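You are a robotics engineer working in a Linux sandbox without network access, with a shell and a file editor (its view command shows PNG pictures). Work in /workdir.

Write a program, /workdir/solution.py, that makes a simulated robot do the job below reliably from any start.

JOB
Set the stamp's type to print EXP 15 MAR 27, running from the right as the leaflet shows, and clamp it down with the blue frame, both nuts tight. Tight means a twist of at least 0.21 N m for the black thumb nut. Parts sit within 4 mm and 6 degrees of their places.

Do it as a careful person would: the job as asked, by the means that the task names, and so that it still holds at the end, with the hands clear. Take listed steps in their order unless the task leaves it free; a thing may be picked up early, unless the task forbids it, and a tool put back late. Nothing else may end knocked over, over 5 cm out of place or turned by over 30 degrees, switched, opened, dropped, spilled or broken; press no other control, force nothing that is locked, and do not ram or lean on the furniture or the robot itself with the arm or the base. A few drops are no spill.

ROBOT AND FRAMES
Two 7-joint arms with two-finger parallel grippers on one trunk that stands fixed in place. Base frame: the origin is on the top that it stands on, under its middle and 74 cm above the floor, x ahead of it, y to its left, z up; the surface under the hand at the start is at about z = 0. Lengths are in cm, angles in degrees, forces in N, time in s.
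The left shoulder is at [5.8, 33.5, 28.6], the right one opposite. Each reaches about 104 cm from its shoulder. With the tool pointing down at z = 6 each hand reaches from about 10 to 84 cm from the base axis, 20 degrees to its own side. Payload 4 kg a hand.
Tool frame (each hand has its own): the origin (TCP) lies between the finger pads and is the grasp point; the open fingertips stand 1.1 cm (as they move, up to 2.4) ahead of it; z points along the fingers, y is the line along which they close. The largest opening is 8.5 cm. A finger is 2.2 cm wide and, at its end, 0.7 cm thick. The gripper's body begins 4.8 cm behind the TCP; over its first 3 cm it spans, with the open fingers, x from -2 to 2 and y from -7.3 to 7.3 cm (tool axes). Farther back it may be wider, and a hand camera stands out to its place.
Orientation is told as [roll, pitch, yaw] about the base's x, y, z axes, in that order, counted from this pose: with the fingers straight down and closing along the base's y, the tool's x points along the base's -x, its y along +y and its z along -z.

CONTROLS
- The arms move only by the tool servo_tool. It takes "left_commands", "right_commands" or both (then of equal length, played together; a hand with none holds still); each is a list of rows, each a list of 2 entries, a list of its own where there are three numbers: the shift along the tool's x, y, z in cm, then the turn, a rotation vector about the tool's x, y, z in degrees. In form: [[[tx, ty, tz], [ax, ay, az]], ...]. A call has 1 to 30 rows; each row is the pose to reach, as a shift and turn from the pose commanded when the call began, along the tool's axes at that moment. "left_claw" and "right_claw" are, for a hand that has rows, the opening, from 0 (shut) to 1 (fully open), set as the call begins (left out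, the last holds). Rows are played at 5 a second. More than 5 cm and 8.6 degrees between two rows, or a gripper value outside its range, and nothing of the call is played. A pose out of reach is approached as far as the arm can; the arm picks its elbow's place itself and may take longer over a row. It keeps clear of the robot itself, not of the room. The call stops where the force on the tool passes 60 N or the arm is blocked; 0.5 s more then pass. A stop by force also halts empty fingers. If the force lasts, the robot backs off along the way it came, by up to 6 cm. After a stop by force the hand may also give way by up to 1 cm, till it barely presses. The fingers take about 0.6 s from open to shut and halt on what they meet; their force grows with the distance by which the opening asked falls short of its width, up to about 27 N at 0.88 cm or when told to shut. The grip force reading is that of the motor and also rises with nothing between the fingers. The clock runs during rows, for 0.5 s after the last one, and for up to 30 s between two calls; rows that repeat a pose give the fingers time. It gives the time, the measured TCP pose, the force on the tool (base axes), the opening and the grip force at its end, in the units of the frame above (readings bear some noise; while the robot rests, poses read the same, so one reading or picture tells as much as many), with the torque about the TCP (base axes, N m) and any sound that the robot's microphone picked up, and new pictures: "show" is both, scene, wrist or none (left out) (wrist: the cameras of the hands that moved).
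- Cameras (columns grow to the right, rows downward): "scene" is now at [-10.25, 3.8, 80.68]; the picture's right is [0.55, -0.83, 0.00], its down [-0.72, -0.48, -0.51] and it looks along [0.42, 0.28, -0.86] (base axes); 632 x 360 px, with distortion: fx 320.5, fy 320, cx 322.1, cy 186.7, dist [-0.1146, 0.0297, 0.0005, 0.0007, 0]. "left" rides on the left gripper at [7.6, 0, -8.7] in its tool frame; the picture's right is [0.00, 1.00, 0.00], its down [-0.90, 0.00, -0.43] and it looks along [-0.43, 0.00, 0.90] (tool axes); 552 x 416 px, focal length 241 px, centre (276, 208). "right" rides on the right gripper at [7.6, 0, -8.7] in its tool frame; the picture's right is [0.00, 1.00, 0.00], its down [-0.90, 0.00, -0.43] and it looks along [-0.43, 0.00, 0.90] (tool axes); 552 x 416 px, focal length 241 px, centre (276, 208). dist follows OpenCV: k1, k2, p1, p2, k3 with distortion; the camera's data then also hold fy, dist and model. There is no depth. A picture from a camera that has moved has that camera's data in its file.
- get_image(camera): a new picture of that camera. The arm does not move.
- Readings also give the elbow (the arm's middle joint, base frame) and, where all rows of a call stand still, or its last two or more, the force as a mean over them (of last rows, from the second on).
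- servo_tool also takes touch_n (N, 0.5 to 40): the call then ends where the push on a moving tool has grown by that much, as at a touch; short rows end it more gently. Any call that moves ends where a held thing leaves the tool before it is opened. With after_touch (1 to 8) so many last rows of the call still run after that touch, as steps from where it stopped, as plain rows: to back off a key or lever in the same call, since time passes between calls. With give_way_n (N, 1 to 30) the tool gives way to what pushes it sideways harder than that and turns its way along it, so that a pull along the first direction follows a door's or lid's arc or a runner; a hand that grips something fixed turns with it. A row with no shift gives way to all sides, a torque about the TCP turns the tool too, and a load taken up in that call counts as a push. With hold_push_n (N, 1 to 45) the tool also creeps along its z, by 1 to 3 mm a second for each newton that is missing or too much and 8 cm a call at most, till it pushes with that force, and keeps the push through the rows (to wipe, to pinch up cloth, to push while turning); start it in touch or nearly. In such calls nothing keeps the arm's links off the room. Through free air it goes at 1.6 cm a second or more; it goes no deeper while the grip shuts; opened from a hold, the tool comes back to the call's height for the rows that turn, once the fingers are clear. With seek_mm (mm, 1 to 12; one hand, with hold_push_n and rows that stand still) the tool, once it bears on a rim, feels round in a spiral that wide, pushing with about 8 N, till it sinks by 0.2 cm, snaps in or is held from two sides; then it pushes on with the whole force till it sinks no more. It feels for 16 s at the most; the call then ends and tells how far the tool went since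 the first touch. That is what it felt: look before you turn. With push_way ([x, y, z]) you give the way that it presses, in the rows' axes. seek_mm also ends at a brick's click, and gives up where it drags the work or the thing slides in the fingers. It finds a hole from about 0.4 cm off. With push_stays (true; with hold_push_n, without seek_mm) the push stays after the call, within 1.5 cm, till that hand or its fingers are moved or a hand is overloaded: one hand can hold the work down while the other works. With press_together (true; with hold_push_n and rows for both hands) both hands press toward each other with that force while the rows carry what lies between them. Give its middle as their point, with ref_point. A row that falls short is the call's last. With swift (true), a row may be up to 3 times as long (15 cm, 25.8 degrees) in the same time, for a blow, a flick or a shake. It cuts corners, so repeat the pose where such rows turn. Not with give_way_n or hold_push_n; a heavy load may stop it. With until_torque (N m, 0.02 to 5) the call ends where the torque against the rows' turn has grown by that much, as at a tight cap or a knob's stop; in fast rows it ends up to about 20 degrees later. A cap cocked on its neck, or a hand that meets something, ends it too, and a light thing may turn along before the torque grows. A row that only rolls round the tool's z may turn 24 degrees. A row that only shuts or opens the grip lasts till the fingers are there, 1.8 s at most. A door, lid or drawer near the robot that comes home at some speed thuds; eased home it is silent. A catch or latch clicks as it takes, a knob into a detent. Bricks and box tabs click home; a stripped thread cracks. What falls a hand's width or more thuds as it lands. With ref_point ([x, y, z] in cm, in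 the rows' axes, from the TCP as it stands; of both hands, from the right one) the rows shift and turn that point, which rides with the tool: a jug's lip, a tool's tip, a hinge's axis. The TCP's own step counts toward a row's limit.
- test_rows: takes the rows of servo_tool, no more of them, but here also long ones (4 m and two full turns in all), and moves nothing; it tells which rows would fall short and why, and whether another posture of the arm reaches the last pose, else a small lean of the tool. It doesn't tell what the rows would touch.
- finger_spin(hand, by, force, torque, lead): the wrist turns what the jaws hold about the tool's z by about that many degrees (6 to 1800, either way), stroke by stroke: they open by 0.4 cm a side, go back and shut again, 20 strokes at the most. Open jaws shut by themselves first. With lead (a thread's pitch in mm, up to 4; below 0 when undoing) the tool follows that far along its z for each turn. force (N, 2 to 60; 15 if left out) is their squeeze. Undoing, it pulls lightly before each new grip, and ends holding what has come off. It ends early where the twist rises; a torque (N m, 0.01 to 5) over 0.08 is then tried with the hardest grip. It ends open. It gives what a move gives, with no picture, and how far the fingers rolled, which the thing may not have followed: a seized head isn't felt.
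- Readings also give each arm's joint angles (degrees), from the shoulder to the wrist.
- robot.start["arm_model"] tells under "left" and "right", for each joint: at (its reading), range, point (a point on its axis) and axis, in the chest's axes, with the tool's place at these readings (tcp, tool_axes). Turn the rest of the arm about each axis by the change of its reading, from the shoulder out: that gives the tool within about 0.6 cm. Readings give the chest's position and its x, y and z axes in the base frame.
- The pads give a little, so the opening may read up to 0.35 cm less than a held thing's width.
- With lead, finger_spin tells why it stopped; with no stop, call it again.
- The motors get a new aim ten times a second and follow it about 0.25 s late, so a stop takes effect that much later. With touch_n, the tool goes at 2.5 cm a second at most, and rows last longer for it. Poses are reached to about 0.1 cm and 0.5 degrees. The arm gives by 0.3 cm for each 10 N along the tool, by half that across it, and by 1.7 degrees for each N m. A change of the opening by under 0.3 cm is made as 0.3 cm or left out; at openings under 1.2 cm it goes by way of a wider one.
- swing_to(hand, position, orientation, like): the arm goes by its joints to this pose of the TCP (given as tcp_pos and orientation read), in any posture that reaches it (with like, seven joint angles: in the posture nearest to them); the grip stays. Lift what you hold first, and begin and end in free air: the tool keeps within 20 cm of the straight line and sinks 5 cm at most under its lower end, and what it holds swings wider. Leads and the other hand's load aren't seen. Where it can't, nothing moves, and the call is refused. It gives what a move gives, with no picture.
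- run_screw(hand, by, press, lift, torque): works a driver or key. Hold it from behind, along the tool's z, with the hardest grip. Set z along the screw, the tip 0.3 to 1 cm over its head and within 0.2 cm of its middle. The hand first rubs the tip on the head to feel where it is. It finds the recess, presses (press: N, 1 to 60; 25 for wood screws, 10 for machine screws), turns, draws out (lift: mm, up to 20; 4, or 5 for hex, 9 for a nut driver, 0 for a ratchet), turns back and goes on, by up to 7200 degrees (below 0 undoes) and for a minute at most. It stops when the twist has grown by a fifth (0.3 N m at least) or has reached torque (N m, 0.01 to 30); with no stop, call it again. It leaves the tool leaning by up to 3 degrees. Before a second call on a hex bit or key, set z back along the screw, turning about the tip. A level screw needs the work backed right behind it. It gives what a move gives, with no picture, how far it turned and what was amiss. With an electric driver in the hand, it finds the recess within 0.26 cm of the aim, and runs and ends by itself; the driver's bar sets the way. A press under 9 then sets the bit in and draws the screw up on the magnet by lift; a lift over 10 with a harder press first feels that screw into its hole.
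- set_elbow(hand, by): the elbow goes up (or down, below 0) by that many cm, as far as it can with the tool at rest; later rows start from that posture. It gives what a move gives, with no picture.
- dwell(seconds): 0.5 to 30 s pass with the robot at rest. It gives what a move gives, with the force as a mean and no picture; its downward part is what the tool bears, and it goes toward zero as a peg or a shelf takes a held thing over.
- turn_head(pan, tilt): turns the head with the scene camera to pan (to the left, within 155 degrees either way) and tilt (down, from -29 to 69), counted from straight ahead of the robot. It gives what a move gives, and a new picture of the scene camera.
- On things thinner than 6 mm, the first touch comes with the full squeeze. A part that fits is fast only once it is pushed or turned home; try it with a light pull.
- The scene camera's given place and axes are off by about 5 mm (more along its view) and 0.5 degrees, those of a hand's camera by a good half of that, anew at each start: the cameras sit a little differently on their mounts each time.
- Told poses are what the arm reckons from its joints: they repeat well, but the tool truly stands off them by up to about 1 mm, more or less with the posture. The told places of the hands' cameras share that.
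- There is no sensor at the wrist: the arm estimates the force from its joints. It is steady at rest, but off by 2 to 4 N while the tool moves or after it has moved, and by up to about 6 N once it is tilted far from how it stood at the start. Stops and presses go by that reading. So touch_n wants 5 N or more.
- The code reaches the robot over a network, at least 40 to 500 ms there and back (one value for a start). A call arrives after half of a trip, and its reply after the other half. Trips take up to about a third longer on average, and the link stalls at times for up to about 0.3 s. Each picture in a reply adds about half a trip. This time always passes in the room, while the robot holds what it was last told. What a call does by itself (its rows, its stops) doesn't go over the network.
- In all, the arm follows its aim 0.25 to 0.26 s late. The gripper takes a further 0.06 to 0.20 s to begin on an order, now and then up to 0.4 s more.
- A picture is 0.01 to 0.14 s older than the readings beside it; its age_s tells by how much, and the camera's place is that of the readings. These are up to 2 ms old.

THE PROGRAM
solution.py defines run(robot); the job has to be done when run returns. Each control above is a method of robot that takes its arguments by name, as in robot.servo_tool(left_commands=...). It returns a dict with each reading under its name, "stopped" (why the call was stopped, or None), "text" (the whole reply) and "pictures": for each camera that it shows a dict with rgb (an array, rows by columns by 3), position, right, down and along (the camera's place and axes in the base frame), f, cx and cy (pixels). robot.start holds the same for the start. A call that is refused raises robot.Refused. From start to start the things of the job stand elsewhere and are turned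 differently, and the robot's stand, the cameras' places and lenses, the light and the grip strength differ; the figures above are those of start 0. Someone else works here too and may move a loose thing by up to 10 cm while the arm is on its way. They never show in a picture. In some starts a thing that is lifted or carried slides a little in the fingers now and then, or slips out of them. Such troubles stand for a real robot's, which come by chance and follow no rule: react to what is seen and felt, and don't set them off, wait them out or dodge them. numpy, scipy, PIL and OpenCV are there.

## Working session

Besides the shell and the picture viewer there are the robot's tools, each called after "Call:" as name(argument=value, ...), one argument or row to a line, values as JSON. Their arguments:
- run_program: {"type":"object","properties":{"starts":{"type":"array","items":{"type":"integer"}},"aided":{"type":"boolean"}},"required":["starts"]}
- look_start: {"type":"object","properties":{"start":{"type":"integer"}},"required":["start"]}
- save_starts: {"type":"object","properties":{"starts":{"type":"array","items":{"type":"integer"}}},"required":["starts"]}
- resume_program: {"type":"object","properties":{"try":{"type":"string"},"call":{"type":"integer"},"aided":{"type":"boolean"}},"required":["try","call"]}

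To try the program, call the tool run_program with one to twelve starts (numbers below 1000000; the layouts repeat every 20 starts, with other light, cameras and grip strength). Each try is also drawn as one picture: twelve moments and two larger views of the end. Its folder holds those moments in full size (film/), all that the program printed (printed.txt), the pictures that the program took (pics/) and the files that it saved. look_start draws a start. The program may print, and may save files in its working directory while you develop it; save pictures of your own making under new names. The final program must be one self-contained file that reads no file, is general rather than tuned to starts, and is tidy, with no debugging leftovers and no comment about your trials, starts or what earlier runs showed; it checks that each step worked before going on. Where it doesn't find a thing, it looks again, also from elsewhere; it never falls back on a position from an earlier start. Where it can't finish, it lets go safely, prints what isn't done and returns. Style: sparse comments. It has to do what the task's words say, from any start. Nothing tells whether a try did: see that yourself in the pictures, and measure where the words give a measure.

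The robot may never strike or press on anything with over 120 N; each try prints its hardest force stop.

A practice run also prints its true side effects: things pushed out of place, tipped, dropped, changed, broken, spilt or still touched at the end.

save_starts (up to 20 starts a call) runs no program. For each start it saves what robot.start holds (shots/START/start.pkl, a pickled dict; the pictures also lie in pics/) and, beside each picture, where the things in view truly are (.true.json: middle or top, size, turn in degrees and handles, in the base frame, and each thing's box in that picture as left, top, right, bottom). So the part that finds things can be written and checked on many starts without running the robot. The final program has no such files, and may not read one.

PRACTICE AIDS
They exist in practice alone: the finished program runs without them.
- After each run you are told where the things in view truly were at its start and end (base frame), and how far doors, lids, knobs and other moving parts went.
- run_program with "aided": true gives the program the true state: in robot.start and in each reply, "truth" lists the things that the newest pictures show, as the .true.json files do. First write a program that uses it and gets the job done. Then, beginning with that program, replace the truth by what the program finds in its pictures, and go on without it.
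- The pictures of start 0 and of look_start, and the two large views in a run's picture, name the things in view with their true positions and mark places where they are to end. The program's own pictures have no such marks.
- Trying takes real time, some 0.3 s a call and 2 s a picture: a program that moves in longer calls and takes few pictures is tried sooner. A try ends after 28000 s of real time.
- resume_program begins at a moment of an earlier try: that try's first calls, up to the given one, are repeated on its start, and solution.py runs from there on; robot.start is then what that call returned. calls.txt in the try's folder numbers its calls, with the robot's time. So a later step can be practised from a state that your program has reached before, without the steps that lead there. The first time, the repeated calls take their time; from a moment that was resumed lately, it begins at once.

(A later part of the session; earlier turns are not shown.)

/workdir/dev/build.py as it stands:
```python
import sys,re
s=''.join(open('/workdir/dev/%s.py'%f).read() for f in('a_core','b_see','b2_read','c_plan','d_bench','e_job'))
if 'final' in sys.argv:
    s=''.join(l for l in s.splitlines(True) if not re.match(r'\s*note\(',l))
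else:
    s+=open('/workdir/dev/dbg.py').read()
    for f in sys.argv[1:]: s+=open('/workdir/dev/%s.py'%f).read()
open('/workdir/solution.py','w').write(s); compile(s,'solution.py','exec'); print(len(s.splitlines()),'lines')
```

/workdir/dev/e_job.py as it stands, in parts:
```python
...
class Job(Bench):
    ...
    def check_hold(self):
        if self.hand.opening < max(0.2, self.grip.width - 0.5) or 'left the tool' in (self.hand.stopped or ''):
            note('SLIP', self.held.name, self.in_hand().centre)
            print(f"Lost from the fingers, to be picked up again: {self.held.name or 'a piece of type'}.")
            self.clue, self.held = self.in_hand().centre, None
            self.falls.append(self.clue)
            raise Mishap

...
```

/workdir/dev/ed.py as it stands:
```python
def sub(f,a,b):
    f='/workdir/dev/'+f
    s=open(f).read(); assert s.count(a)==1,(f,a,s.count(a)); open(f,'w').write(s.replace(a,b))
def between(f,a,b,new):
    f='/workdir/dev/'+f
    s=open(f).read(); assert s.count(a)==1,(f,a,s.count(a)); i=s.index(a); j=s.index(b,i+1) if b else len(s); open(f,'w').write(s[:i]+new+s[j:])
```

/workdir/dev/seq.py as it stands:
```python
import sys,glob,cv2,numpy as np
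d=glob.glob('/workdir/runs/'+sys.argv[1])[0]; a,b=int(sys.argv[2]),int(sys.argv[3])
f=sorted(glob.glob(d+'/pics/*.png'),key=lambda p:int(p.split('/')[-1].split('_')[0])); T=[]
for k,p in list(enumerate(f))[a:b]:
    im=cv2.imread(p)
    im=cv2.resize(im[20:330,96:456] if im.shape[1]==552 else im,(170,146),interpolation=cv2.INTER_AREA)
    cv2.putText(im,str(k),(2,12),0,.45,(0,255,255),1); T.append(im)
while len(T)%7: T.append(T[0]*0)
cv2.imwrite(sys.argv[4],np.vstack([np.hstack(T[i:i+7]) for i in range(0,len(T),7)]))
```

```bash
cd /workdir/dev; python - <<'E'
from ed import sub
sub('e_job.py',"or 'a piece of type'}","or 'a part'}")
E
python build.py final; cp /workdir/solution.py /workdir/dev/final_v2.txt; sed -n 700,905p /workdir/solution.py
```

```text
1864 lines
    return {name: cv2.GaussianBlur(np.pad(bitmap, 1, constant_values=1), (0, 0), 0.6) for name, bitmap in zip(names, cells)}


GLYPH_HEIGHT = 2.72
GLYPHS = {WORD: glyphs(['EXP', 'MAR', 'APR'], """
    #########.###....###.#######.. ###....###.....##.....######.. ....###....#######...######...
    #########..###..###..########. ###....###....####....#######. ...#####...########..#######..
    ###........###..###..###..#### ####..####....####....##...### ...#####...##...###..##...###.
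    ###.........######...###...### ####..####....####....##...### ...##.##...##....##..##...###.
    ###..........####....###...### ####..####...######...##...### ..###.###..##...###..##...###.
    ########.....####....###..#### ##.####.##...##..##...#######. ..##...##..########..#######..
    ########.....####....########. ##.####.##...##..##...######.. ..##...##..#######...######...
    ###..........####....#######.. ##.####.##..########..##.###.. .#########.##........##.###...
    ###.........######...###...... ##..##..##..########..##..###. .#########.##........##..###..
    ###........###..###..###...... ##..##..##..##....##..##..###. .##.....##.##........##..###..
    ###........###..###..###...... ##......##.###....###.##...### ###.....#####........##...###.
    #########.###....###.###...... ##......##.##......##.##...### ##.......####........##...###.
    #########.###....###.###...... ##......##.##......##.##....## ##.......####........##....###
    """), DIGIT: glyphs(['1', '2', '4', '5', '7', '8'], """
    ...###... ..#####.. ....####. .#######. ######### ..#####..
    .#####... .#######. ....####. .#######. ######### .#######.
    ######... .##...### ...#####. .##...... ......### .##...##.
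    ...###... .##...### ...#####. .##...... ......##. ###...###
    ...###... ......##. ..##.###. .#####... .....###. .##...##.
    ...###... .....###. .###.###. ########. .....##.. ..#####..
    ...###... ....###.. .##..###. ###..###. ....###.. ..#####..
    ...###... ...###... ##...###. ......### ....##... .##...##.
    ...###... ..###.... ######### ......### ...###... ###...###
    ...###... .###..... ######### ##....### ...###... ###...###
    ...###... .##...... .....###. ###..###. ...##.... ###...###
    ######### ######### .....###. .#######. ..###.... .#######.
    ######### ######### .....###. ..####... ..###.... ..#####..
    """)}


def top_face(view, part, height, margin):
    """The top of a piece of type as a square-on picture; None where it doesn't show."""
    x, y = part.shape.size[0] / 2 + margin, 0.8 + margin
    grid = np.stack(np.broadcast_arrays(np.arange(-x, x + 0.01, 0.1), np.arange(y, -y - 0.01, -0.1)[:, None], height), axis=2)
    sight = view.eye - part.centre
    if sight @ part.pose[:3, 2] < 0.55 * np.linalg.norm(sight) or not view.shows(apply(part.pose, [[0, 0, height]]))[0]:
        return None
    return view.sample(view.rgb, apply(part.pose, grid))[..., :2].mean(axis=2)


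def ink(face):
    """How much of a face is dark strokes; the edge of a shadow doesn't count."""
    return cv2.morphologyEx(face, cv2.MORPH_BLACKHAT, np.ones((5, 5))).mean() / face.mean()


def read(views, part):
    """The piece named and turned as its top reads, and how sure that is (None where the top doesn't show)."""
    height, margin = (2.3, -0.2) if part.shape is BLANK else (GLYPH_HEIGHT, 0.2)
    faces = [face for view in views if (face := top_face(view, part, height, margin)) is not None]
    if not faces:
        return part, None
    if part.shape is BLANK:
        sure = 1 - 10 * np.mean([ink(face) for face in faces])
        return Part(BLANK, part.pose, 'blank' if sure > 0.55 else part.name), sure
    readings = []
    for (name, bitmap), half_turns in product(GLYPHS[part.shape].items(), (0, 1)):
        match = np.mean([cv2.matchTemplate(face, np.rot90(bitmap, 2 * half_turns).copy(), cv2.TM_CCOEFF_NORMED).max()
                         * ramp(ink(face[3:-3, 3:-3]), 0.015, 0.045) for face in faces])
        expected = name == part.name and not half_turns
        readings.append((match + 0.12 * expected, match, name, half_turns))
    score, sure, name, half_turns = max(readings)
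    if score < 0.65:
        return Part(part.shape, part.pose), sure
    return Part(part.shape, part.pose @ turn(z=180 * half_turns), name), sure


def lettered(view, shape, spot, margin=1.0):
    """The upright piece near the spot whose lettering fits the picture best."""
    best = (-1, None)
    for yaw in range(0, 360, 10):
        part = Part(shape, shift(*spot) @ turn(z=yaw))
        face = top_face(view, part, GLYPH_HEIGHT, margin)
        for bitmap in GLYPHS[shape].values() if face is not None else ():
            match = cv2.matchTemplate(face, bitmap, cv2.TM_CCOEFF_NORMED)
            _, sure, _, (column, row) = cv2.minMaxLoc(match)
            if sure > best[0]:
                best = sure, part.at(part.pose @ shift(0.1 * column - 0.05 * (match.shape[1] - 1), 0.05 * (len(match) - 1) - 0.1 * row))
    return [best[1]] if best[0] > 0.65 else []


BORE = cv2.GaussianBlur(np.float32(np.hypot(*np.indices((17, 17)) - 8) > 3.4), (0, 0), 0.8)


def bore(view, top, reach):
    """The point near the given one, level with it, that looks most like a nut's hole; and how much it does."""
    steps = np.arange(-0.8 - reach, 0.81 + reach, 0.1)
    grid = top + np.stack(np.broadcast_arrays(steps, steps[:, None], 0), axis=2)
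    match = cv2.matchTemplate(view.sample(view.rgb, grid).mean(axis=2), BORE, cv2.TM_CCOEFF_NORMED)
    _, sure, _, (column, row) = cv2.minMaxLoc(match)
    return grid[row + 8, column + 8], sure


def bored(view, spot, others):
    """The nut near the spot, upright and upturned, if a hole shows there and the floor is at that height."""
    hole, sure = bore(view, np.add(spot, [0, 0, 1.4]), 1.8)
    if sure < 0.6 or spot[2] not in floors_under(hole + disc(0.8, 0, 0), others):
        return []
    return [Part(NUT, NUT.standing(rest, (*hole[:2], spot[2]))) for rest in NUT.rests[::2]]


def settle(views, patches, part, spread, others):
    """Fits the part's edges from a near pose; gives it with a merit of about 1 for a true find."""
    twists = (0, -9, 9) if part.shape.material == 'brass' else (0,)
    fits = [fit_edges(views, nudged(part, np.array([0, 0, 0, 0, 0, twist])), spread, others=others) for twist in twists]
    part, support = max(fits, key=lambda fit: fit[1])
    merit = overlap(patches, part)
    if part.shape.material == 'brass':
        part, sure = read(views, part)
        if sure is not None and part.shape is BLANK:
            merit += 0.4 * min(sure - 0.55, 0.05)
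        elif sure is not None:
            merit = max(merit, 3 * sure - 1.7) + 0.4 * (sure - 0.55)
    elif part.shape is NUT and abs(part.pose[2, 2]) > 0.95:
        # A nut's shadow looks as black as itself and its top may glare, so a clear hole counts in place of the outline.
        sure = np.mean([bore(view, part.centre + [0, 0, 0.7], 0.1)[1] for view in views])
        merit = max(merit, 0.85 * ramp(sure, 0.5, 0.85) * max(overlap(patches, part, stray=0.1), ramp(support, 0.2, 0.6)))
    return part, merit + 0.3 * support


def resting_guesses(patches, shape, rest, floor):
    """The two most likely headings of a part that rests in this way."""
    height = apply(shape.standing(rest, (0, 0, floor)), shape.middle)[2]
    x, y, _ = np.mean([patch.view.meet(patch.centroid(), height) for patch in patches], axis=0)
    lengthwise = bearing(Blob(patches[0].footprint(height)).pose[:, 0])
    turned = [Part(shape, shape.standing(turn(z=lengthwise + yaw) @ rest, (x, y, floor))) for yaw in range(0, 360, 15)]
    turned.sort(key=lambda part: -overlap(patches, part))
    _, across, up = turned[0].pose[:3, :3].T
    unlike = [part for part in turned if min(abs(part.pose[:3, 1] @ across), part.pose[:3, 2] @ up) < 0.75]
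    slides = [shift(x=share * shape.radius) for share in (0, -0.15, 0.15, -0.3, 0.3, -0.45, 0.45)]
    return [max((part.at(part.pose @ slide) for slide in slides), key=lambda slid: overlap(patches, slid))
            for part in turned[:1] + unlike[:1]]


def eased_out(part, others):
    """The part shifted by a little, so that it cuts least into the table and the things."""
    steps = np.array(list(product(np.arange(-0.2, 0.21, 0.1), np.arange(-0.2, 0.21, 0.1), np.arange(0, 0.31, 0.05))))
    outline = part.outline
    step = max(steps, key=lambda step: min(0, clearance(outline + step, others)) - 0.3 * np.linalg.norm(step))
    return part.at(shift(*step) @ part.pose)


def landed(part, eye, others):
    """The part moved along the line of sight to where it first bears on something."""
    outline, sight = part.outline, (eye - part.centre) / (eye[2] - part.centre[2])
    heights = np.arange(4.0, -0.1, -0.1) - outline[:, 2].min()
    height = next(height for height in heights if clearance(outline + height * sight, others) < -0.05 or height == heights[-1])
    return part.at(shift(*(height * sight)) @ part.pose)


def recognise(views, shapes, point, others):
    """The part that best explains the blob at the point, and its merit."""
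    radius = max(shape.radius for shape in shapes) + 1.2
    patches = [Patch(view, shapes[0].material, point, radius, others) for view in views if view.shows(point[None])[0]]
    patches = [patch for patch in patches if (patch.found * patch.weight > 0.5).sum() > 30]
    if not patches:
        return None, 0.0
    centre = crossing(patches, point)
    floors = floors_under(np.vstack([patch.footprint(centre[2]) for patch in patches]), others)
    guesses = [part for shape in shapes for rest in shape.rests for floor in floors
               for part in resting_guesses(patches, shape, rest, floor)]
    guesses.sort(key=lambda part: -overlap(patches, part))
    guesses = [fit_outline(patches, part, LEVEL) for part in guesses[:9]]
    guesses += [part for shape in shapes if shape in GLYPHS for floor in floors
                for part in lettered(patches[0].view, shape, (*point[:2], floor))]
    guesses += [part for floor in {0, *floors} if NUT in shapes for part in bored(patches[0].view, (*point[:2], floor), others)]
    fits = sorted((settle(views, patches, part, LEVEL, others) for part in guesses), key=lambda fit: -fit[1])
    if len(patches) > 1:
        attitudes = [turn(z=yaw) @ turn(*np.multiply(axis, tilt)) for yaw in range(0, 360, 30)
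                     for axis in ((1, 0), (0, 1)) for tilt in (30, 60, 135)]
        leaning = [Part(shape, shift(*centre) @ attitude @ shift(*-shape.middle)) for shape in shapes for attitude in attitudes]
        leaning.sort(key=lambda part: -overlap(patches, part))
        best = fits[0][0]
        rolls = [(best, 35), (best, -35)] + [(part, 0) for part, _ in fits[:3]]
        guesses = leaning[:3] + [nudged(part, np.r_[centre - part.centre, roll * part.pose[:3, 0]]) for part, roll in rolls]
        guesses = [fit_outline(patches, part, LOOSE, rounds=8) for part in guesses]
        if best.shape is WORD:
            rolled = [nudged(best, np.r_[0, 0, 0, roll * best.pose[:3, 0]]) for roll in range(0, 360, 15)]
            guesses += [landed(part, patches[0].view.eye, others) for part in rolled]
        fits = [(part, merit + 0.4 * min(0, clearance(part.outline, others) + 0.3)) for part, merit in fits]
        for part in guesses:
            part, merit = settle(views, patches, part, LOOSE, others)
            fits.append((part, merit - 0.06 - 0.4 * max(0, abs(clearance(part.outline, others)) - 0.2)))
    part, merit = max(fits, key=lambda fit: fit[1])
    return part if any(abs(tilt(part.pose) - tilt(rest)) < 0.1 for rest in part.shape.rests) else eased_out(part, others), merit


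def calibrated_mount(picture, told):
    """The hand camera's pose on the tool, from where it sees the open pads; and how well those fit."""
    view, fits = View(picture, told), []
    for offset in sorted(product((0, -0.35, 0.35), repeat=3), key=lambda offset: np.abs(offset).sum()):
        pads, _ = fit_edges([view], Part(PADS, shift(*offset)), [0.3] * 6, (10, 6, 4, 3, 2, 1.5), pivot=view.eye)
        fits.append(fit_edges([view], Part(PADS, shift(*pads.pose[:3, 3])), [0.3] * 6, (4, 3, 2, 1.5, 1.5), pivot=view.eye))
        if fits[-1][1] > 0.78:
            break
    pads, support = max(fits, key=lambda fit: fit[1])
    return inv(pads.pose) @ told if support > 0.65 else told, support


def told_camera(picture):
    camera = shift(*picture['position'])
    camera[:3, :3] = Rotation.from_matrix(np.transpose([picture['right'], picture['down'], picture['along']])).as_matrix()
```

Call:
run_program(
  starts=[512,513,514,515,516,517,518,519,520,521,522,523],
  aided=false,
)

```text
start 512: the program ran to its end; ended at 866 s after 282 calls; force stops 0; side effects: none; picture: runs/035_start512/film.png
truly, at the start (base frame, cm): type holder middle [25.0, 5.8, 2.4], turned -90.0 degrees; expiry type middle [32.8, 31.3, 2.0], turned -90.0 degrees; blank type middle [21.2, 31.3, 1.8], turned -90.0 degrees; one type middle [27.0, 28.9, 2.0], turned -90.0 degrees; five type middle [21.2, 36.8, 2.0], turned -90.0 degrees; march type middle [32.8, 24.9, 2.0], turned -90.0 degrees; two type middle [27.0, 24.1, 2.0], turned -90.0 degrees; seven type middle [27.0, 38.5, 2.0], turned -90.0 degrees; clamp frame middle [25.0, -16.6, 2.1], turned 12.0 degrees; black thumb nut middle [22.0, -24.1, 1.3], turned -168.0 degrees; black thumb nut middle [30.8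, -22.2, 1.3], turned -168.0 degrees; date stamp leaflet middle [56.7, -6.4, 13.3], turned -93.0 degrees; april type middle [32.8, 37.7, 2.0], turned -90.0 degrees; four type middle [27.0, 33.7, 2.0], turned -90.0 degrees; clamp tray middle [25.5, -19.0, 0.9], turned -78.0 degrees; type tray middle [27.0, 31.3, 0.6], turned -90.0 degrees
truly, at the end (base frame, cm): type holder middle [24.9, 5.8, 2.4], turned -90.0 degrees; expiry type middle [24.9, 0.8, 2.8], turned -90.0 degrees; blank type middle [24.9, 3.1, 2.6], turned -90.0 degrees; one type middle [25.0, 4.4, 2.8], turned -90.0 degrees; five type middle [24.9, 5.7, 2.8], turned -90.0 degrees; march type middle [24.9, 8.0, 2.8], turned -90.0 degrees; two type middle [24.9, 10.3, 2.8], turned -90.0 degrees; seven type middle [24.9, 11.6, 2.8], turned -90.0 degrees; clamp frame middle [24.9, 5.9, 2.8], turned -90.0 degrees; black thumb nut middle [24.9, 15.8, 3.8], turned -143.0 degrees; black thumb nut middle [25.0, -4.2, 3.8], turned 137.0 degrees
The nut is down and holds a twist of 0.35 N m.
The nut is down and holds a twist of 0.35 N m.
Done: the type is set for EXP 15 MAR 27 and clamped, both nuts tight.

start 513: the program ran to its end; ended at 911 s after 308 calls; force stops 0; side effects: none; picture: runs/035_start513/film.png
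truly, at the start (base frame, cm): type holder middle [25.0, 15.8, 2.4], turned -90.0 degrees; expiry type middle [34.5, 43.9, 2.0], turned -84.0 degrees; blank type middle [23.0, 42.7, 1.8], turned -84.0 degrees; one type middle [29.0, 40.9, 2.0], turned -84.0 degrees; five type middle [22.4, 48.2, 2.0], turned -84.0 degrees; march type middle [35.2, 37.5, 2.0], turned -84.0 degrees; two type middle [29.5, 36.1, 2.0], turned -84.0 degrees; seven type middle [28.0, 50.5, 2.0], turned -84.0 degrees; clamp frame middle [22.0, -6.1, 2.1], turned 12.0 degrees; black thumb nut middle [19.0, -13.6, 1.3], turned -168.0 degrees; black thumb nut middle [27.8, -11.7, 1.3], turned -168.0 degrees; date stamp leaflet middle [51.1, 7.8, 13.3], turned -86.0 degrees; april type middle [33.9, 50.3, 2.0], turned -84.0 degrees; four type middle [28.5, 45.7, 2.0], turned -84.0 degrees; type tray middle [28.8, 43.3, 0.6], turned -84.0 degrees; eight type middle [23.5, 37.2, 2.0], turned -84.0 degrees
truly, at the end (base frame, cm): type holder middle [25.0, 15.8, 2.4], turned -90.0 degrees; expiry type middle [25.0, 10.8, 2.8], turned -90.0 degrees; blank type middle [25.0, 13.1, 2.6], turned -90.0 degrees; one type middle [25.0, 14.4, 2.8], turned -90.0 degrees; five type middle [25.0, 15.7, 2.8], turned -90.0 degrees; march type middle [25.0, 18.0, 2.8], turned -90.0 degrees; two type middle [25.0, 20.3, 2.8], turned -90.0 degrees; clamp frame middle [25.1, 15.7, 2.8], turned -90.0 degrees; black thumb nut middle [25.0, 5.8, 3.8], turned -166.0 degrees; black thumb nut middle [25.1, 25.8, 3.8], turned 134.0 degrees
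The nut is down and holds a twist of 0.35 N m.
The nut is down and holds a twist of 0.35 N m.
Done: the type is set for EXP 15 MAR 27 and clamped, both nuts tight.

start 514: the program ran to its end; ended at 755 s after 251 calls; force stops 0; side effects: none; picture: runs/035_start514/film.png
truly, at the start (base frame, cm): type holder middle [25.0, -4.2, 2.4], turned -90.0 degrees; expiry type middle [34.6, 21.5, 2.0], turned -92.0 degrees; blank type middle [23.0, 21.9, 1.8], turned -92.0 degrees; one type middle [28.8, 19.3, 2.0], turned -92.0 degrees; five type middle [23.2, 27.4, 2.0], turned -92.0 degrees; march type middle [34.4, 15.1, 2.0], turned -92.0 degrees; two type middle [28.6, 14.5, 2.0], turned -92.0 degrees; seven type middle [29.1, 28.9, 2.0], turned -92.0 degrees; clamp frame middle [25.9, -26.4, 2.1], turned -2.0 degrees; black thumb nut middle [21.1, -32.9, 1.3], turned 178.0 degrees; black thumb nut middle [30.1, -33.3, 1.3], turned 178.0 degrees; date stamp leaflet middle [56.0, 4.8, 13.3], turned -92.0 degrees; april type middle [34.9, 27.8, 2.0], turned -92.0 degrees; four type middle [28.9, 24.1, 2.0], turned -92.0 degrees; type tray middle [28.8, 21.7, 0.6], turned -92.0 degrees; eight type middle [22.9, 16.4, 2.0], turned -92.0 degrees
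truly, at the end (base frame, cm): type holder middle [24.9, -4.2, 2.4], turned -90.0 degrees; expiry type middle [25.0, -9.2, 2.8], turned -90.0 degrees; blank type middle [24.9, -6.9, 2.6], turned -90.0 degrees; one type middle [25.0, -5.6, 2.8], turned -90.0 degrees; five type middle [24.9, -4.3, 2.8], turned -90.0 degrees; march type middle [24.9, -2.0, 2.8], turned -90.0 degrees; two type middle [24.9, 0.3, 2.8], turned -90.0 degrees; seven type middle [24.9, 1.6, 2.8], turned -90.0 degrees; clamp frame middle [24.9, -4.3, 2.8], turned -89.0 degrees; black thumb nut middle [25.0, -14.2, 3.8], turned 178.0 degrees; black thumb nut middle [24.9, 5.8, 3.8], turned 161.0 degrees
The nut is down and holds a twist of 0.35 N m.
The nut is down and holds a twist of 0.35 N m.
Done: the type is set for EXP 15 MAR 27 and clamped, both nuts tight.

start 515: the program ran to its end; ended at 862 s after 295 calls; force stops 0; side effects: none; picture: runs/035_start515/film.png
truly, at the start (base frame, cm): type holder middle [21.7, -3.0, 2.4], turned -172.0 degrees; expiry type middle [27.8, 31.3, 2.0], turned -90.0 degrees; blank type middle [16.2, 31.3, 1.8], turned -90.0 degrees; one type middle [22.0, 28.9, 2.0], turned -90.0 degrees; five type middle [16.2, 36.8, 2.0], turned -90.0 degrees; march type middle [27.8, 24.9, 2.0], turned -90.0 degrees; two type middle [22.0, 24.1, 2.0], turned -90.0 degrees; seven type middle [22.0, 38.5, 2.0], turned -90.0 degrees; clamp frame middle [23.1, -16.1, 2.1], turned 2.0 degrees; black thumb nut middle [18.8, -22.9, 1.3], turned -178.0 degrees; black thumb nut middle [27.8, -22.7, 1.3], turned -178.0 degrees; date stamp leaflet middle [52.0, 0.8, 13.3], turned -94.0 degrees; april type middle [27.8, 37.7, 2.0], turned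 -90.0 degrees; four type middle [22.0, 33.7, 2.0], turned -90.0 degrees; clamp tray middle [23.2, -18.6, 0.9], turned -88.0 degrees; type tray middle [22.0, 31.3, 0.6], turned -90.0 degrees
truly, at the end (base frame, cm): type holder middle [21.7, -3.0, 2.4], turned -172.0 degrees; expiry type middle [16.7, -3.7, 2.8], turned -172.0 degrees; blank type middle [19.0, -3.3, 2.6], turned -172.0 degrees; one type middle [20.3, -3.1, 2.8], turned -172.0 degrees; five type middle [21.6, -3.0, 2.8], turned -172.0 degrees; march type middle [23.8, -2.6, 2.8], turned -172.0 degrees; two type middle [26.1, -2.3, 2.8], turned -172.0 degrees; seven type middle [27.4, -2.1, 2.8], turned -172.0 degrees; clamp frame middle [21.7, -2.9, 2.8], turned -172.0 degrees; black thumb nut middle [11.8, -4.4, 3.8], turned -162.0 degrees; black thumb nut middle [31.6, -1.5, 3.8], turned 158.0 degrees
The nut is down and holds a twist of 0.35 N m.
The nut is down and holds a twist of 0.35 N m.
Done: the type is set for EXP 15 MAR 27 and clamped, both nuts tight.

start 516: the program ran to its end; ended at 808 s after 279 calls; force stops 0; side effects: none; picture: runs/035_start516/film.png
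truly, at the start (base frame, cm): type holder middle [25.0, -14.2, 2.4], turned -90.0 degrees; expiry type middle [32.8, 11.3, 2.0], turned -90.0 degrees; blank type middle [21.2, 11.3, 1.8], turned -90.0 degrees; one type middle [27.0, 8.9, 2.0], turned -90.0 degrees; five type middle [21.2, 16.8, 2.0], turned -90.0 degrees; march type middle [32.8, 4.9, 2.0], turned -90.0 degrees; two type middle [27.0, 4.1, 2.0], turned -90.0 degrees; seven type middle [27.0, 18.5, 2.0], turned -90.0 degrees; clamp frame middle [26.7, -36.1, 2.1], turned -5.0 degrees; black thumb nut middle [21.7, -42.4, 1.3], turned 175.0 degrees; black thumb nut middle [30.6, -43.1, 1.3], turned 175.0 degrees; date stamp leaflet middle [52.7, -7.8, 13.3], turned -87.0 degrees; clamp tray middle [26.5, -38.5, 0.9], turned -95.0 degrees; april type middle [32.8, 17.7, 2.0], turned -90.0 degrees; four type middle [27.0, 13.7, 2.0], turned -90.0 degrees; type tray middle [27.0, 11.3, 0.6], turned -90.0 degrees
truly, at the end (base frame, cm): type holder middle [25.0, -14.2, 2.4], turned -90.0 degrees; expiry type middle [25.0, -19.2, 2.8], turned -90.0 degrees; blank type middle [25.0, -16.9, 2.6], turned -90.0 degrees; one type middle [25.0, -15.6, 2.8], turned -90.0 degrees; five type middle [25.0, -14.3, 2.8], turned -90.0 degrees; march type middle [25.0, -12.0, 2.8], turned -90.0 degrees; two type middle [25.0, -9.7, 2.8], turned -90.0 degrees; seven type middle [25.0, -8.4, 2.8], turned -91.0 degrees; clamp frame middle [25.0, -14.2, 2.8], turned -90.0 degrees; black thumb nut middle [25.0, -24.2, 3.8], turned 142.0 degrees; black thumb nut middle [25.0, -4.2, 3.8], turned -68.0 degrees
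The nut is down and holds a twist of 0.35 N m.
The nut is down and holds a twist of 0.35 N m.
Done: the type is set for EXP 15 MAR 27 and clamped, both nuts tight.

start 517: the program ran to its end; ended at 944 s after 356 calls; force stops 0; side effects: none; picture: runs/035_start517/film.png
truly, at the start (base frame, cm): type holder middle [25.0, 5.8, 2.4], turned -90.0 degrees; expiry type middle [34.9, 33.5, 2.0], turned -85.0 degrees; blank type middle [23.4, 32.5, 1.8], turned -85.0 degrees; one type middle [29.3, 30.6, 2.0], turned -85.0 degrees; five type middle [22.9, 38.0, 2.0], turned -85.0 degrees; march type middle [35.4, 27.1, 2.0], turned -85.0 degrees; two type middle [29.7, 25.8, 2.0], turned -85.0 degrees; seven type middle [28.5, 40.2, 2.0], turned -85.0 degrees; clamp frame middle [24.7, -15.5, 2.1], turned -9.0 degrees; black thumb nut middle [19.2, -21.4, 1.3], turned 171.0 degrees; black thumb nut middle [28.1, -22.8, 1.3], turned 171.0 degrees; date stamp leaflet middle [57.3, 0.8, 13.3], turned -88.0 degrees; april type middle [34.4, 39.8, 2.0], turned -85.0 degrees; four type middle [28.9, 35.4, 2.0], turned -85.0 degrees; type tray middle [29.1, 33.0, 0.6], turned -85.0 degrees; eight type middle [23.8, 27.0, 2.0], turned -85.0 degrees
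truly, at the end (base frame, cm): type holder middle [24.9, 5.8, 2.4], turned -90.0 degrees; expiry type middle [24.9, 0.8, 2.8], turned -90.0 degrees; blank type middle [25.0, 3.1, 2.6], turned -90.0 degrees; one type middle [24.9, 4.4, 2.8], turned -90.0 degrees; five type middle [24.9, 5.7, 2.8], turned -90.0 degrees; march type middle [25.0, 8.0, 2.8], turned -90.0 degrees; two type middle [25.0, 10.3, 2.8], turned -90.0 degrees; seven type middle [24.9, 11.6, 2.8], turned -90.0 degrees; clamp frame middle [25.0, 5.7, 2.8], turned -90.0 degrees; black thumb nut middle [24.9, -4.2, 3.8], turned 168.0 degrees; black thumb nut middle [24.9, 15.8, 3.8], turned -161.0 degrees
Lost from the fingers, to be picked up again: frame.
Lost from the fingers, to be picked up again: frame.
The nut is down and holds a twist of 0.35 N m.
The nut is down and holds a twist of 0.35 N m.
Done: the type is set for EXP 15 MAR 27 and clamped, both nuts tight.

start 518: the program ran to its end; ended at 778 s after 260 calls; force stops 0; side effects: none; picture: runs/035_start518/film.png
truly, at the start (base frame, cm): type holder middle [22.8, -11.0, 2.4], turned -4.0 degrees; expiry type middle [32.8, 21.3, 2.0], turned -90.0 degrees; blank type middle [21.2, 21.3, 1.8], turned -90.0 degrees; one type middle [27.0, 18.9, 2.0], turned -90.0 degrees; five type middle [21.2, 26.8, 2.0], turned -90.0 degrees; march type middle [32.8, 14.9, 2.0], turned -90.0 degrees; two type middle [27.0, 14.1, 2.0], turned -90.0 degrees; seven type middle [27.0, 28.5, 2.0], turned -90.0 degrees; clamp frame middle [26.5, -25.5, 2.1], turned 7.0 degrees; black thumb nut middle [22.8, -32.7, 1.3], turned -173.0 degrees; black thumb nut middle [31.8, -31.6, 1.3], turned -173.0 degrees; date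 stamp leaflet middle [58.3, -0.9, 13.3], turned -90.0 degrees; eight type middle [21.2, 15.8, 2.0], turned -90.0 degrees; four type middle [27.0, 23.7, 2.0], turned -90.0 degrees; type tray middle [27.0, 21.3, 0.6], turned -90.0 degrees; april type middle [32.8, 27.7, 2.0], turned -90.0 degrees
truly, at the end (base frame, cm): type holder middle [22.7, -11.0, 2.4], turned -4.0 degrees; expiry type middle [27.7, -11.4, 2.8], turned -4.0 degrees; blank type middle [25.4, -11.2, 2.6], turned -4.0 degrees; one type middle [24.1, -11.1, 2.8], turned -4.0 degrees; five type middle [22.9, -11.0, 2.8], turned -4.0 degrees; march type middle [20.6, -10.8, 2.8], turned -4.0 degrees; two type middle [18.3, -10.6, 2.8], turned -4.0 degrees; seven type middle [16.9, -10.6, 2.8], turned -4.0 degrees; clamp frame middle [22.8, -11.0, 2.8], turned -4.0 degrees; black thumb nut middle [32.7, -11.7, 3.8], turned -165.0 degrees; black thumb nut middle [12.8, -10.2, 3.8], turned 164.0 degrees
The nut is down and holds a twist of 0.35 N m.
The nut is down and holds a twist of 0.35 N m.
Done: the type is set for EXP 15 MAR 27 and clamped, both nuts tight.

start 519: the program ran to its end; ended at 753 s after 252 calls; force stops 0; side effects: none; picture: runs/035_start519/film.png
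truly, at the start (base frame, cm): type holder middle [25.0, -4.2, 2.4], turned -90.0 degrees; expiry type middle [35.2, 23.8, 2.0], turned -86.0 degrees; blank type middle [23.7, 23.0, 1.8], turned -86.0 degrees; one type middle [29.6, 21.0, 2.0], turned -86.0 degrees; five type middle [23.3, 28.5, 2.0], turned -86.0 degrees; march type middle [35.7, 17.4, 2.0], turned -86.0 degrees; two type middle [29.9, 16.2, 2.0], turned -86.0 degrees; seven type middle [29.0, 30.6, 2.0], turned -86.0 degrees; clamp frame middle [26.1, -26.3, 2.1], turned 6.0 degrees; black thumb nut middle [22.3, -33.4, 1.3], turned -174.0 degrees; black thumb nut middle [31.2, -32.5, 1.3], turned -174.0 degrees; date stamp leaflet middle [54.4, 6.4, 13.3], turned -83.0 degrees; april type middle [34.8, 30.2, 2.0], turned -86.0 degrees; clamp tray middle [26.3, -28.8, 0.9], turned -84.0 degrees; four type middle [29.3, 25.8, 2.0], turned -86.0 degrees; type tray middle [29.5, 23.4, 0.6], turned -86.0 degrees
truly, at the end (base frame, cm): type holder middle [24.9, -4.2, 2.4], turned -90.0 degrees; expiry type middle [24.9, -9.2, 2.8], turned -90.0 degrees; blank type middle [24.9, -6.9, 2.6], turned -90.0 degrees; one type middle [24.9, -5.6, 2.8], turned -90.0 degrees; five type middle [24.9, -4.3, 2.8], turned -90.0 degrees; march type middle [24.9, -2.0, 2.8], turned -90.0 degrees; two type middle [24.9, 0.3, 2.8], turned -90.0 degrees; seven type middle [24.9, 1.6, 2.8], turned -90.0 degrees; clamp frame middle [25.0, -4.3, 2.8], turned -90.0 degrees; black thumb nut middle [24.9, -14.2, 3.8], turned 175.0 degrees; black thumb nut middle [24.9, 5.8, 3.8], turned 167.0 degrees
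The nut is down and holds a twist of 0.35 N m.
The nut is down and holds a twist of 0.35 N m.
Done: the type is set for EXP 15 MAR 27 and clamped, both nuts tight.

start 520: the program ran to its end; ended at 876 s after 289 calls; force stops 0; side effects: none; picture: runs/035_start520/film.png
truly, at the start (base frame, cm): type holder middle [25.0, 15.8, 2.4], turned -90.0 degrees; expiry type middle [32.8, 41.3, 2.0], turned -90.0 degrees; blank type middle [21.2, 41.3, 1.8], turned -90.0 degrees; one type middle [27.0, 38.9, 2.0], turned -90.0 degrees; march type middle [32.8, 34.9, 2.0], turned -90.0 degrees; two type middle [27.0, 34.1, 2.0], turned -90.0 degrees; seven type middle [27.0, 48.5, 2.0], turned -90.0 degrees; clamp frame middle [24.2, -6.2, 2.1], turned -13.0 degrees; black thumb nut middle [18.3, -11.7, 1.3], turned 167.0 degrees; black thumb nut middle [27.0, -13.7, 1.3], turned 167.0 degrees; date stamp leaflet middle [55.6, 15.7, 13.3], turned -87.0 degrees; april type middle [32.8, 47.7, 2.0], turned -90.0 degrees; four type middle [27.0, 43.7, 2.0], turned -90.0 degrees; clamp tray middle [23.6, -8.6, 0.9], turned -103.0 degrees; type tray middle [27.0, 41.3, 0.6], turned -90.0 degrees; eight type middle [21.2, 35.8, 2.0], turned -90.0 degrees
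truly, at the end (base frame, cm): type holder middle [25.0, 15.8, 2.4], turned -90.0 degrees; expiry type middle [25.0, 10.8, 2.8], turned -90.0 degrees; blank type middle [25.0, 13.1, 2.6], turned -90.0 degrees; one type middle [25.0, 14.4, 2.8], turned -90.0 degrees; five type middle [25.0, 15.7, 2.8], turned -90.0 degrees; march type middle [25.1, 18.0, 2.8], turned -90.0 degrees; two type middle [25.0, 20.3, 2.8], turned -90.0 degrees; seven type middle [25.0, 21.6, 2.8], turned -90.0 degrees; clamp frame middle [25.0, 15.8, 2.9], turned -90.0 degrees; black thumb nut middle [25.1, 25.8, 3.8], turned 135.0 degrees; black thumb nut middle [25.0, 5.8, 3.8], turned 120.0 degrees
The nut is down and holds a twist of 0.35 N m.
The nut is down and holds a twist of 0.35 N m.
Done: the type is set for EXP 15 MAR 27 and clamped, both nuts tight.

start 521: the program ran to its end; ended at 791 s after 254 calls; force stops 0; side effects: none; picture: runs/035_start521/film.png
truly, at the start (base frame, cm): type holder middle [25.0, -4.2, 2.4], turned -90.0 degrees; expiry type middle [35.2, 23.0, 2.0], turned -90.0 degrees; blank type middle [23.6, 23.1, 1.8], turned -90.0 degrees; one type middle [29.4, 20.6, 2.0], turned -90.0 degrees; five type middle [23.6, 28.6, 2.0], turned -90.0 degrees; march type middle [35.2, 16.6, 2.0], turned -90.0 degrees; two type middle [29.4, 15.8, 2.0], turned -90.0 degrees; seven type middle [29.4, 30.2, 2.0], turned -90.0 degrees; clamp frame middle [27.4, -26.7, 2.1], turned 1.0 degrees; black thumb nut middle [23.0, -33.5, 1.3], turned -179.0 degrees; black thumb nut middle [32.0, -33.3, 1.3], turned -179.0 degrees; date stamp leaflet middle [57.9, -9.1, 13.3], turned -91.0 degrees; clamp tray middle [27.4, -29.2, 0.9],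 turned -89.0 degrees; april type middle [35.2, 29.4, 2.0], turned -90.0 degrees; four type middle [29.4, 25.4, 2.0], turned -90.0 degrees; type tray middle [29.4, 23.0, 0.6], turned -90.0 degrees
truly, at the end (base frame, cm): type holder middle [25.0, -4.2, 2.4], turned -90.0 degrees; expiry type middle [25.0, -9.2, 2.8], turned -90.0 degrees; blank type middle [24.9, -6.9, 2.6], turned -90.0 degrees; one type middle [24.9, -5.6, 2.8], turned -90.0 degrees; five type middle [25.0, -4.3, 2.8], turned -90.0 degrees; march type middle [24.9, -2.0, 2.8], turned -90.0 degrees; two type middle [24.9, 0.3, 2.8], turned -90.0 degrees; seven type middle [25.0, 1.6, 2.8], turned -90.0 degrees; clamp frame middle [24.9, -4.3, 2.8], turned -90.0 degrees; black thumb nut middle [25.0, -14.2, 3.8], turned 166.0 degrees; black thumb nut middle [25.0, 5.8, 3.8], turned 170.0 degrees
The nut is down and holds a twist of 0.35 N m.
The nut is down and holds a twist of 0.35 N m.
Done: the type is set for EXP 15 MAR 27 and clamped, both nuts tight.

start 522: the program ran to its end; ended at 774 s after 264 calls; force stops 0; side effects: none; picture: runs/035_start522/film.png
truly, at the start (base frame, cm): type holder middle [25.0, 5.8, 2.4], turned -90.0 degrees; expiry type middle [34.1, 32.3, 2.0], turned -91.0 degrees; blank type middle [22.5, 32.5, 1.8], turned -91.0 degrees; one type middle [28.3, 30.0, 2.0], turned -91.0 degrees; five type middle [22.6, 38.0, 2.0], turned -91.0 degrees; march type middle [34.0, 25.9, 2.0], turned -91.0 degrees; two type middle [28.2, 25.2, 2.0], turned -91.0 degrees; seven type middle [28.5, 39.6, 2.0], turned -91.0 degrees; clamp frame middle [24.7, -15.8, 2.1], turned 0.0 degrees; black thumb nut middle [20.2, -22.5, 1.3],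 turned 180.0 degrees; black thumb nut middle [29.2, -22.5, 1.3], turned 180.0 degrees; april type middle [34.2, 38.7, 2.0], turned -91.0 degrees; date stamp leaflet middle [53.8, 12.6, 13.3], turned -100.0 degrees; four type middle [28.4, 34.8, 2.0], turned -91.0 degrees; type tray middle [28.3, 32.4, 0.6], turned -91.0 degrees; eight type middle [22.4, 27.0, 2.0], turned -91.0 degrees
truly, at the end (base frame, cm): type holder middle [24.9, 5.8, 2.4], turned -90.0 degrees; expiry type middle [24.9, 0.8, 2.8], turned -90.0 degrees; blank type middle [24.9, 3.1, 2.6], turned -90.0 degrees; one type middle [24.9, 4.4, 2.8], turned -90.0 degrees; five type middle [24.9, 5.7, 2.8], turned -90.0 degrees; march type middle [24.9, 8.0, 2.8], turned -90.0 degrees; two type middle [24.9, 10.3, 2.8], turned -90.0 degrees; seven type middle [24.8, 11.6, 2.8], turned -90.0 degrees; clamp frame middle [24.8, 5.8, 2.8], turned -90.0 degrees; black thumb nut middle [25.0, -4.2, 3.8], turned -164.0 degrees; black thumb nut middle [24.8, 15.8, 3.8], turned -171.0 degrees
The nut is down and holds a twist of 0.35 N m.
The nut is down and holds a twist of 0.35 N m.
Done: the type is set for EXP 15 MAR 27 and clamped, both nuts tight.

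start 523: the program ran to its end; ended at 827 s after 257 calls; force stops 0; side effects: none; picture: runs/035_start523/film.png
truly, at the start (base frame, cm): type holder middle [25.0, 5.8, 2.4], turned -90.0 degrees; expiry type middle [32.8, 31.3, 2.0], turned -90.0 degrees; blank type middle [21.2, 31.3, 1.8], turned -90.0 degrees; one type middle [27.0, 28.9, 2.0], turned -90.0 degrees; five type middle [21.2, 36.8, 2.0], turned -90.0 degrees; march type middle [32.8, 24.9, 2.0], turned -90.0 degrees; two type middle [27.0, 24.1, 2.0], turned -90.0 degrees; seven type middle [27.0, 38.5, 2.0], turned -90.0 degrees; clamp frame middle [21.8, -15.1, 2.1], turned 7.0 degrees; black thumb nut middle [18.2, -22.3, 1.3], turned -173.0 degrees; black thumb nut middle [27.1, -21.2, 1.3], turned -173.0 degrees; date stamp leaflet middle [51.0, 1.7, 13.3], turned -90.0 degrees; april type middle [32.8, 37.7, 2.0], turned -90.0 degrees; four type middle [27.0, 33.7, 2.0], turned -90.0 degrees; type tray middle [27.0, 31.3, 0.6], turned -90.0 degrees; eight type middle [21.2, 25.8, 2.0], turned -90.0 degrees
truly, at the end (base frame, cm): type holder middle [25.0, 5.8, 2.4], turned -90.0 degrees; expiry type middle [25.0, 0.8, 2.8], turned -90.0 degrees; blank type middle [25.0, 3.1, 2.6], turned -90.0 degrees; one type middle [24.9, 4.4, 2.8], turned -90.0 degrees; five type middle [25.0, 5.7, 2.8], turned -90.0 degrees; march type middle [24.9, 8.0, 2.8], turned -90.0 degrees; two type middle [24.9, 10.3, 2.8], turned -90.0 degrees; seven type middle [24.9, 11.6, 2.8], turned -90.0 degrees; clamp frame middle [25.0, 5.8, 2.8], turned -90.0 degrees; black thumb nut middle [25.0, -4.2, 3.8], turned -175.0 degrees; black thumb nut middle [24.9, 15.8, 3.8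], turned -166.0 degrees
The nut is down and holds a twist of 0.35 N m.
The nut is down and holds a twist of 0.35 N m.
Done: the type is set for EXP 15 MAR 27 and clamped, both nuts tight.
```

```bash
cd /workdir; python - <<'E'
import glob,cv2,numpy as np
T=[]
for s in range(512,524):
    f=sorted(glob.glob('runs/035_start%d/pics/*.png'%s),key=lambda p:int(p.split('/')[-1].split('_')[0]))
    im=cv2.imread(f[-1])[0:270,130:430].copy(); cv2.putText(im,'%d (%d)'%(s,len(f)),(4,262),0,.55,(0,255,255),2); T.append(im)
cv2.imwrite('/tmp/v.png',np.vstack([np.hstack(T[i:i+4]) for i in (0,4,8)]))
E
python dev/seq.py 035_start517 26 54 /tmp/s517.png; cmp solution.py runs/035_start517/solution.py && echo same
```

```text
same
```

View /tmp/v.png

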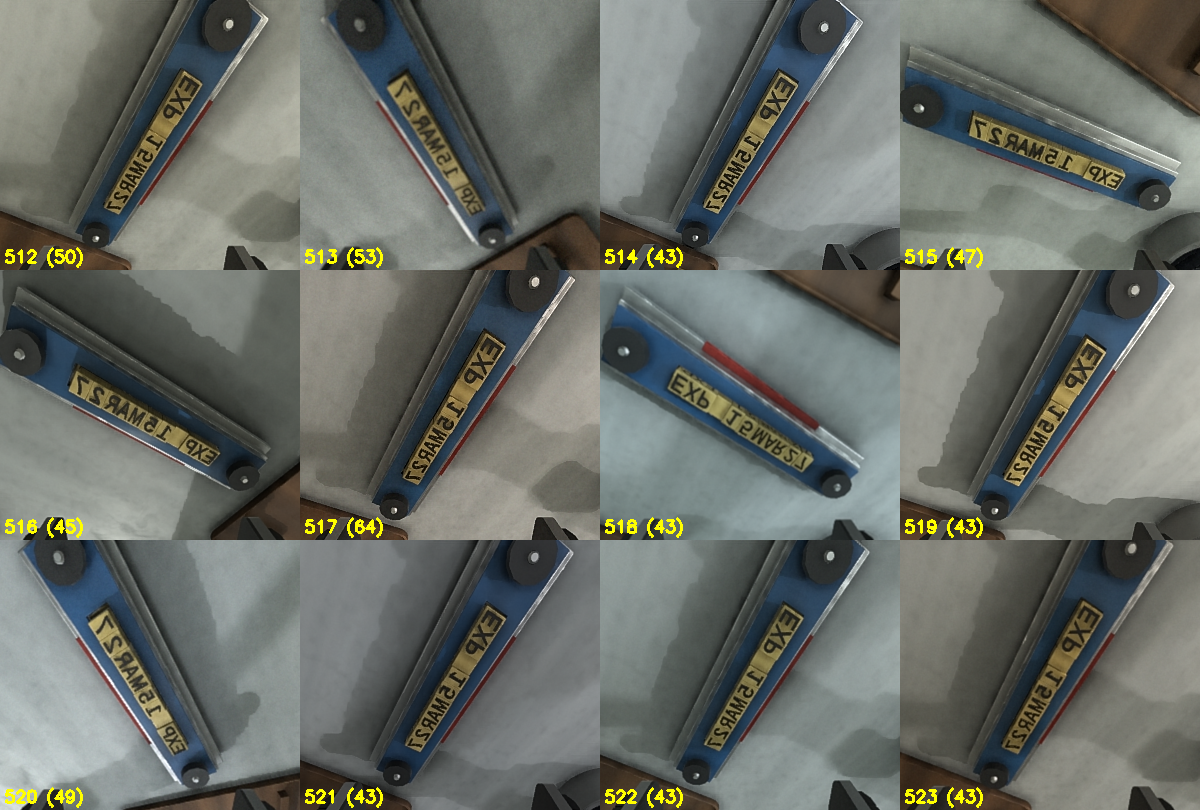

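View /tmp/s517.png

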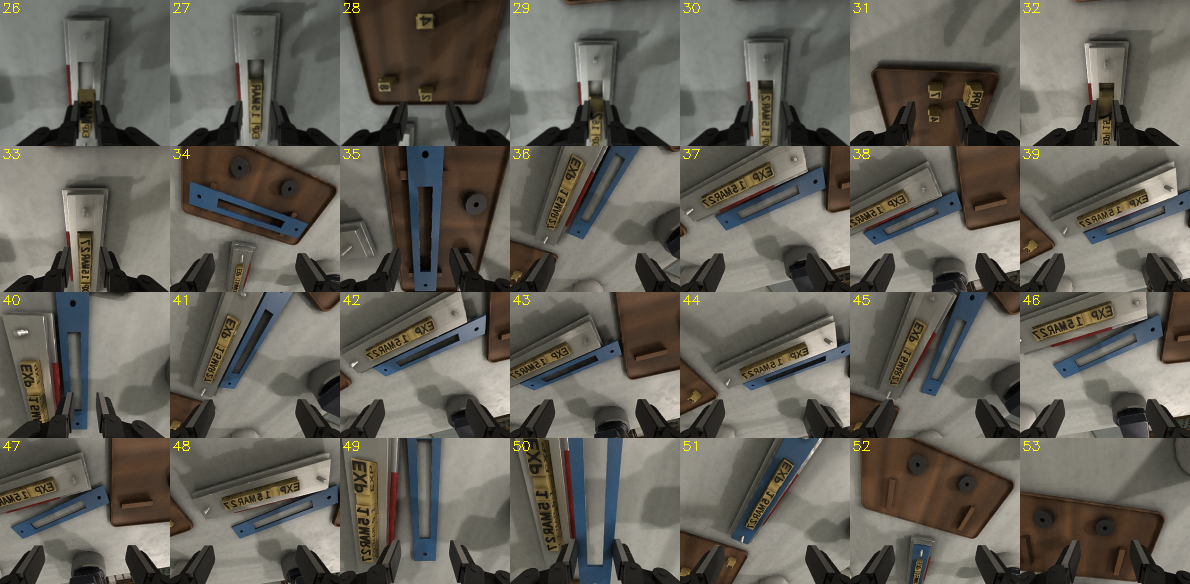

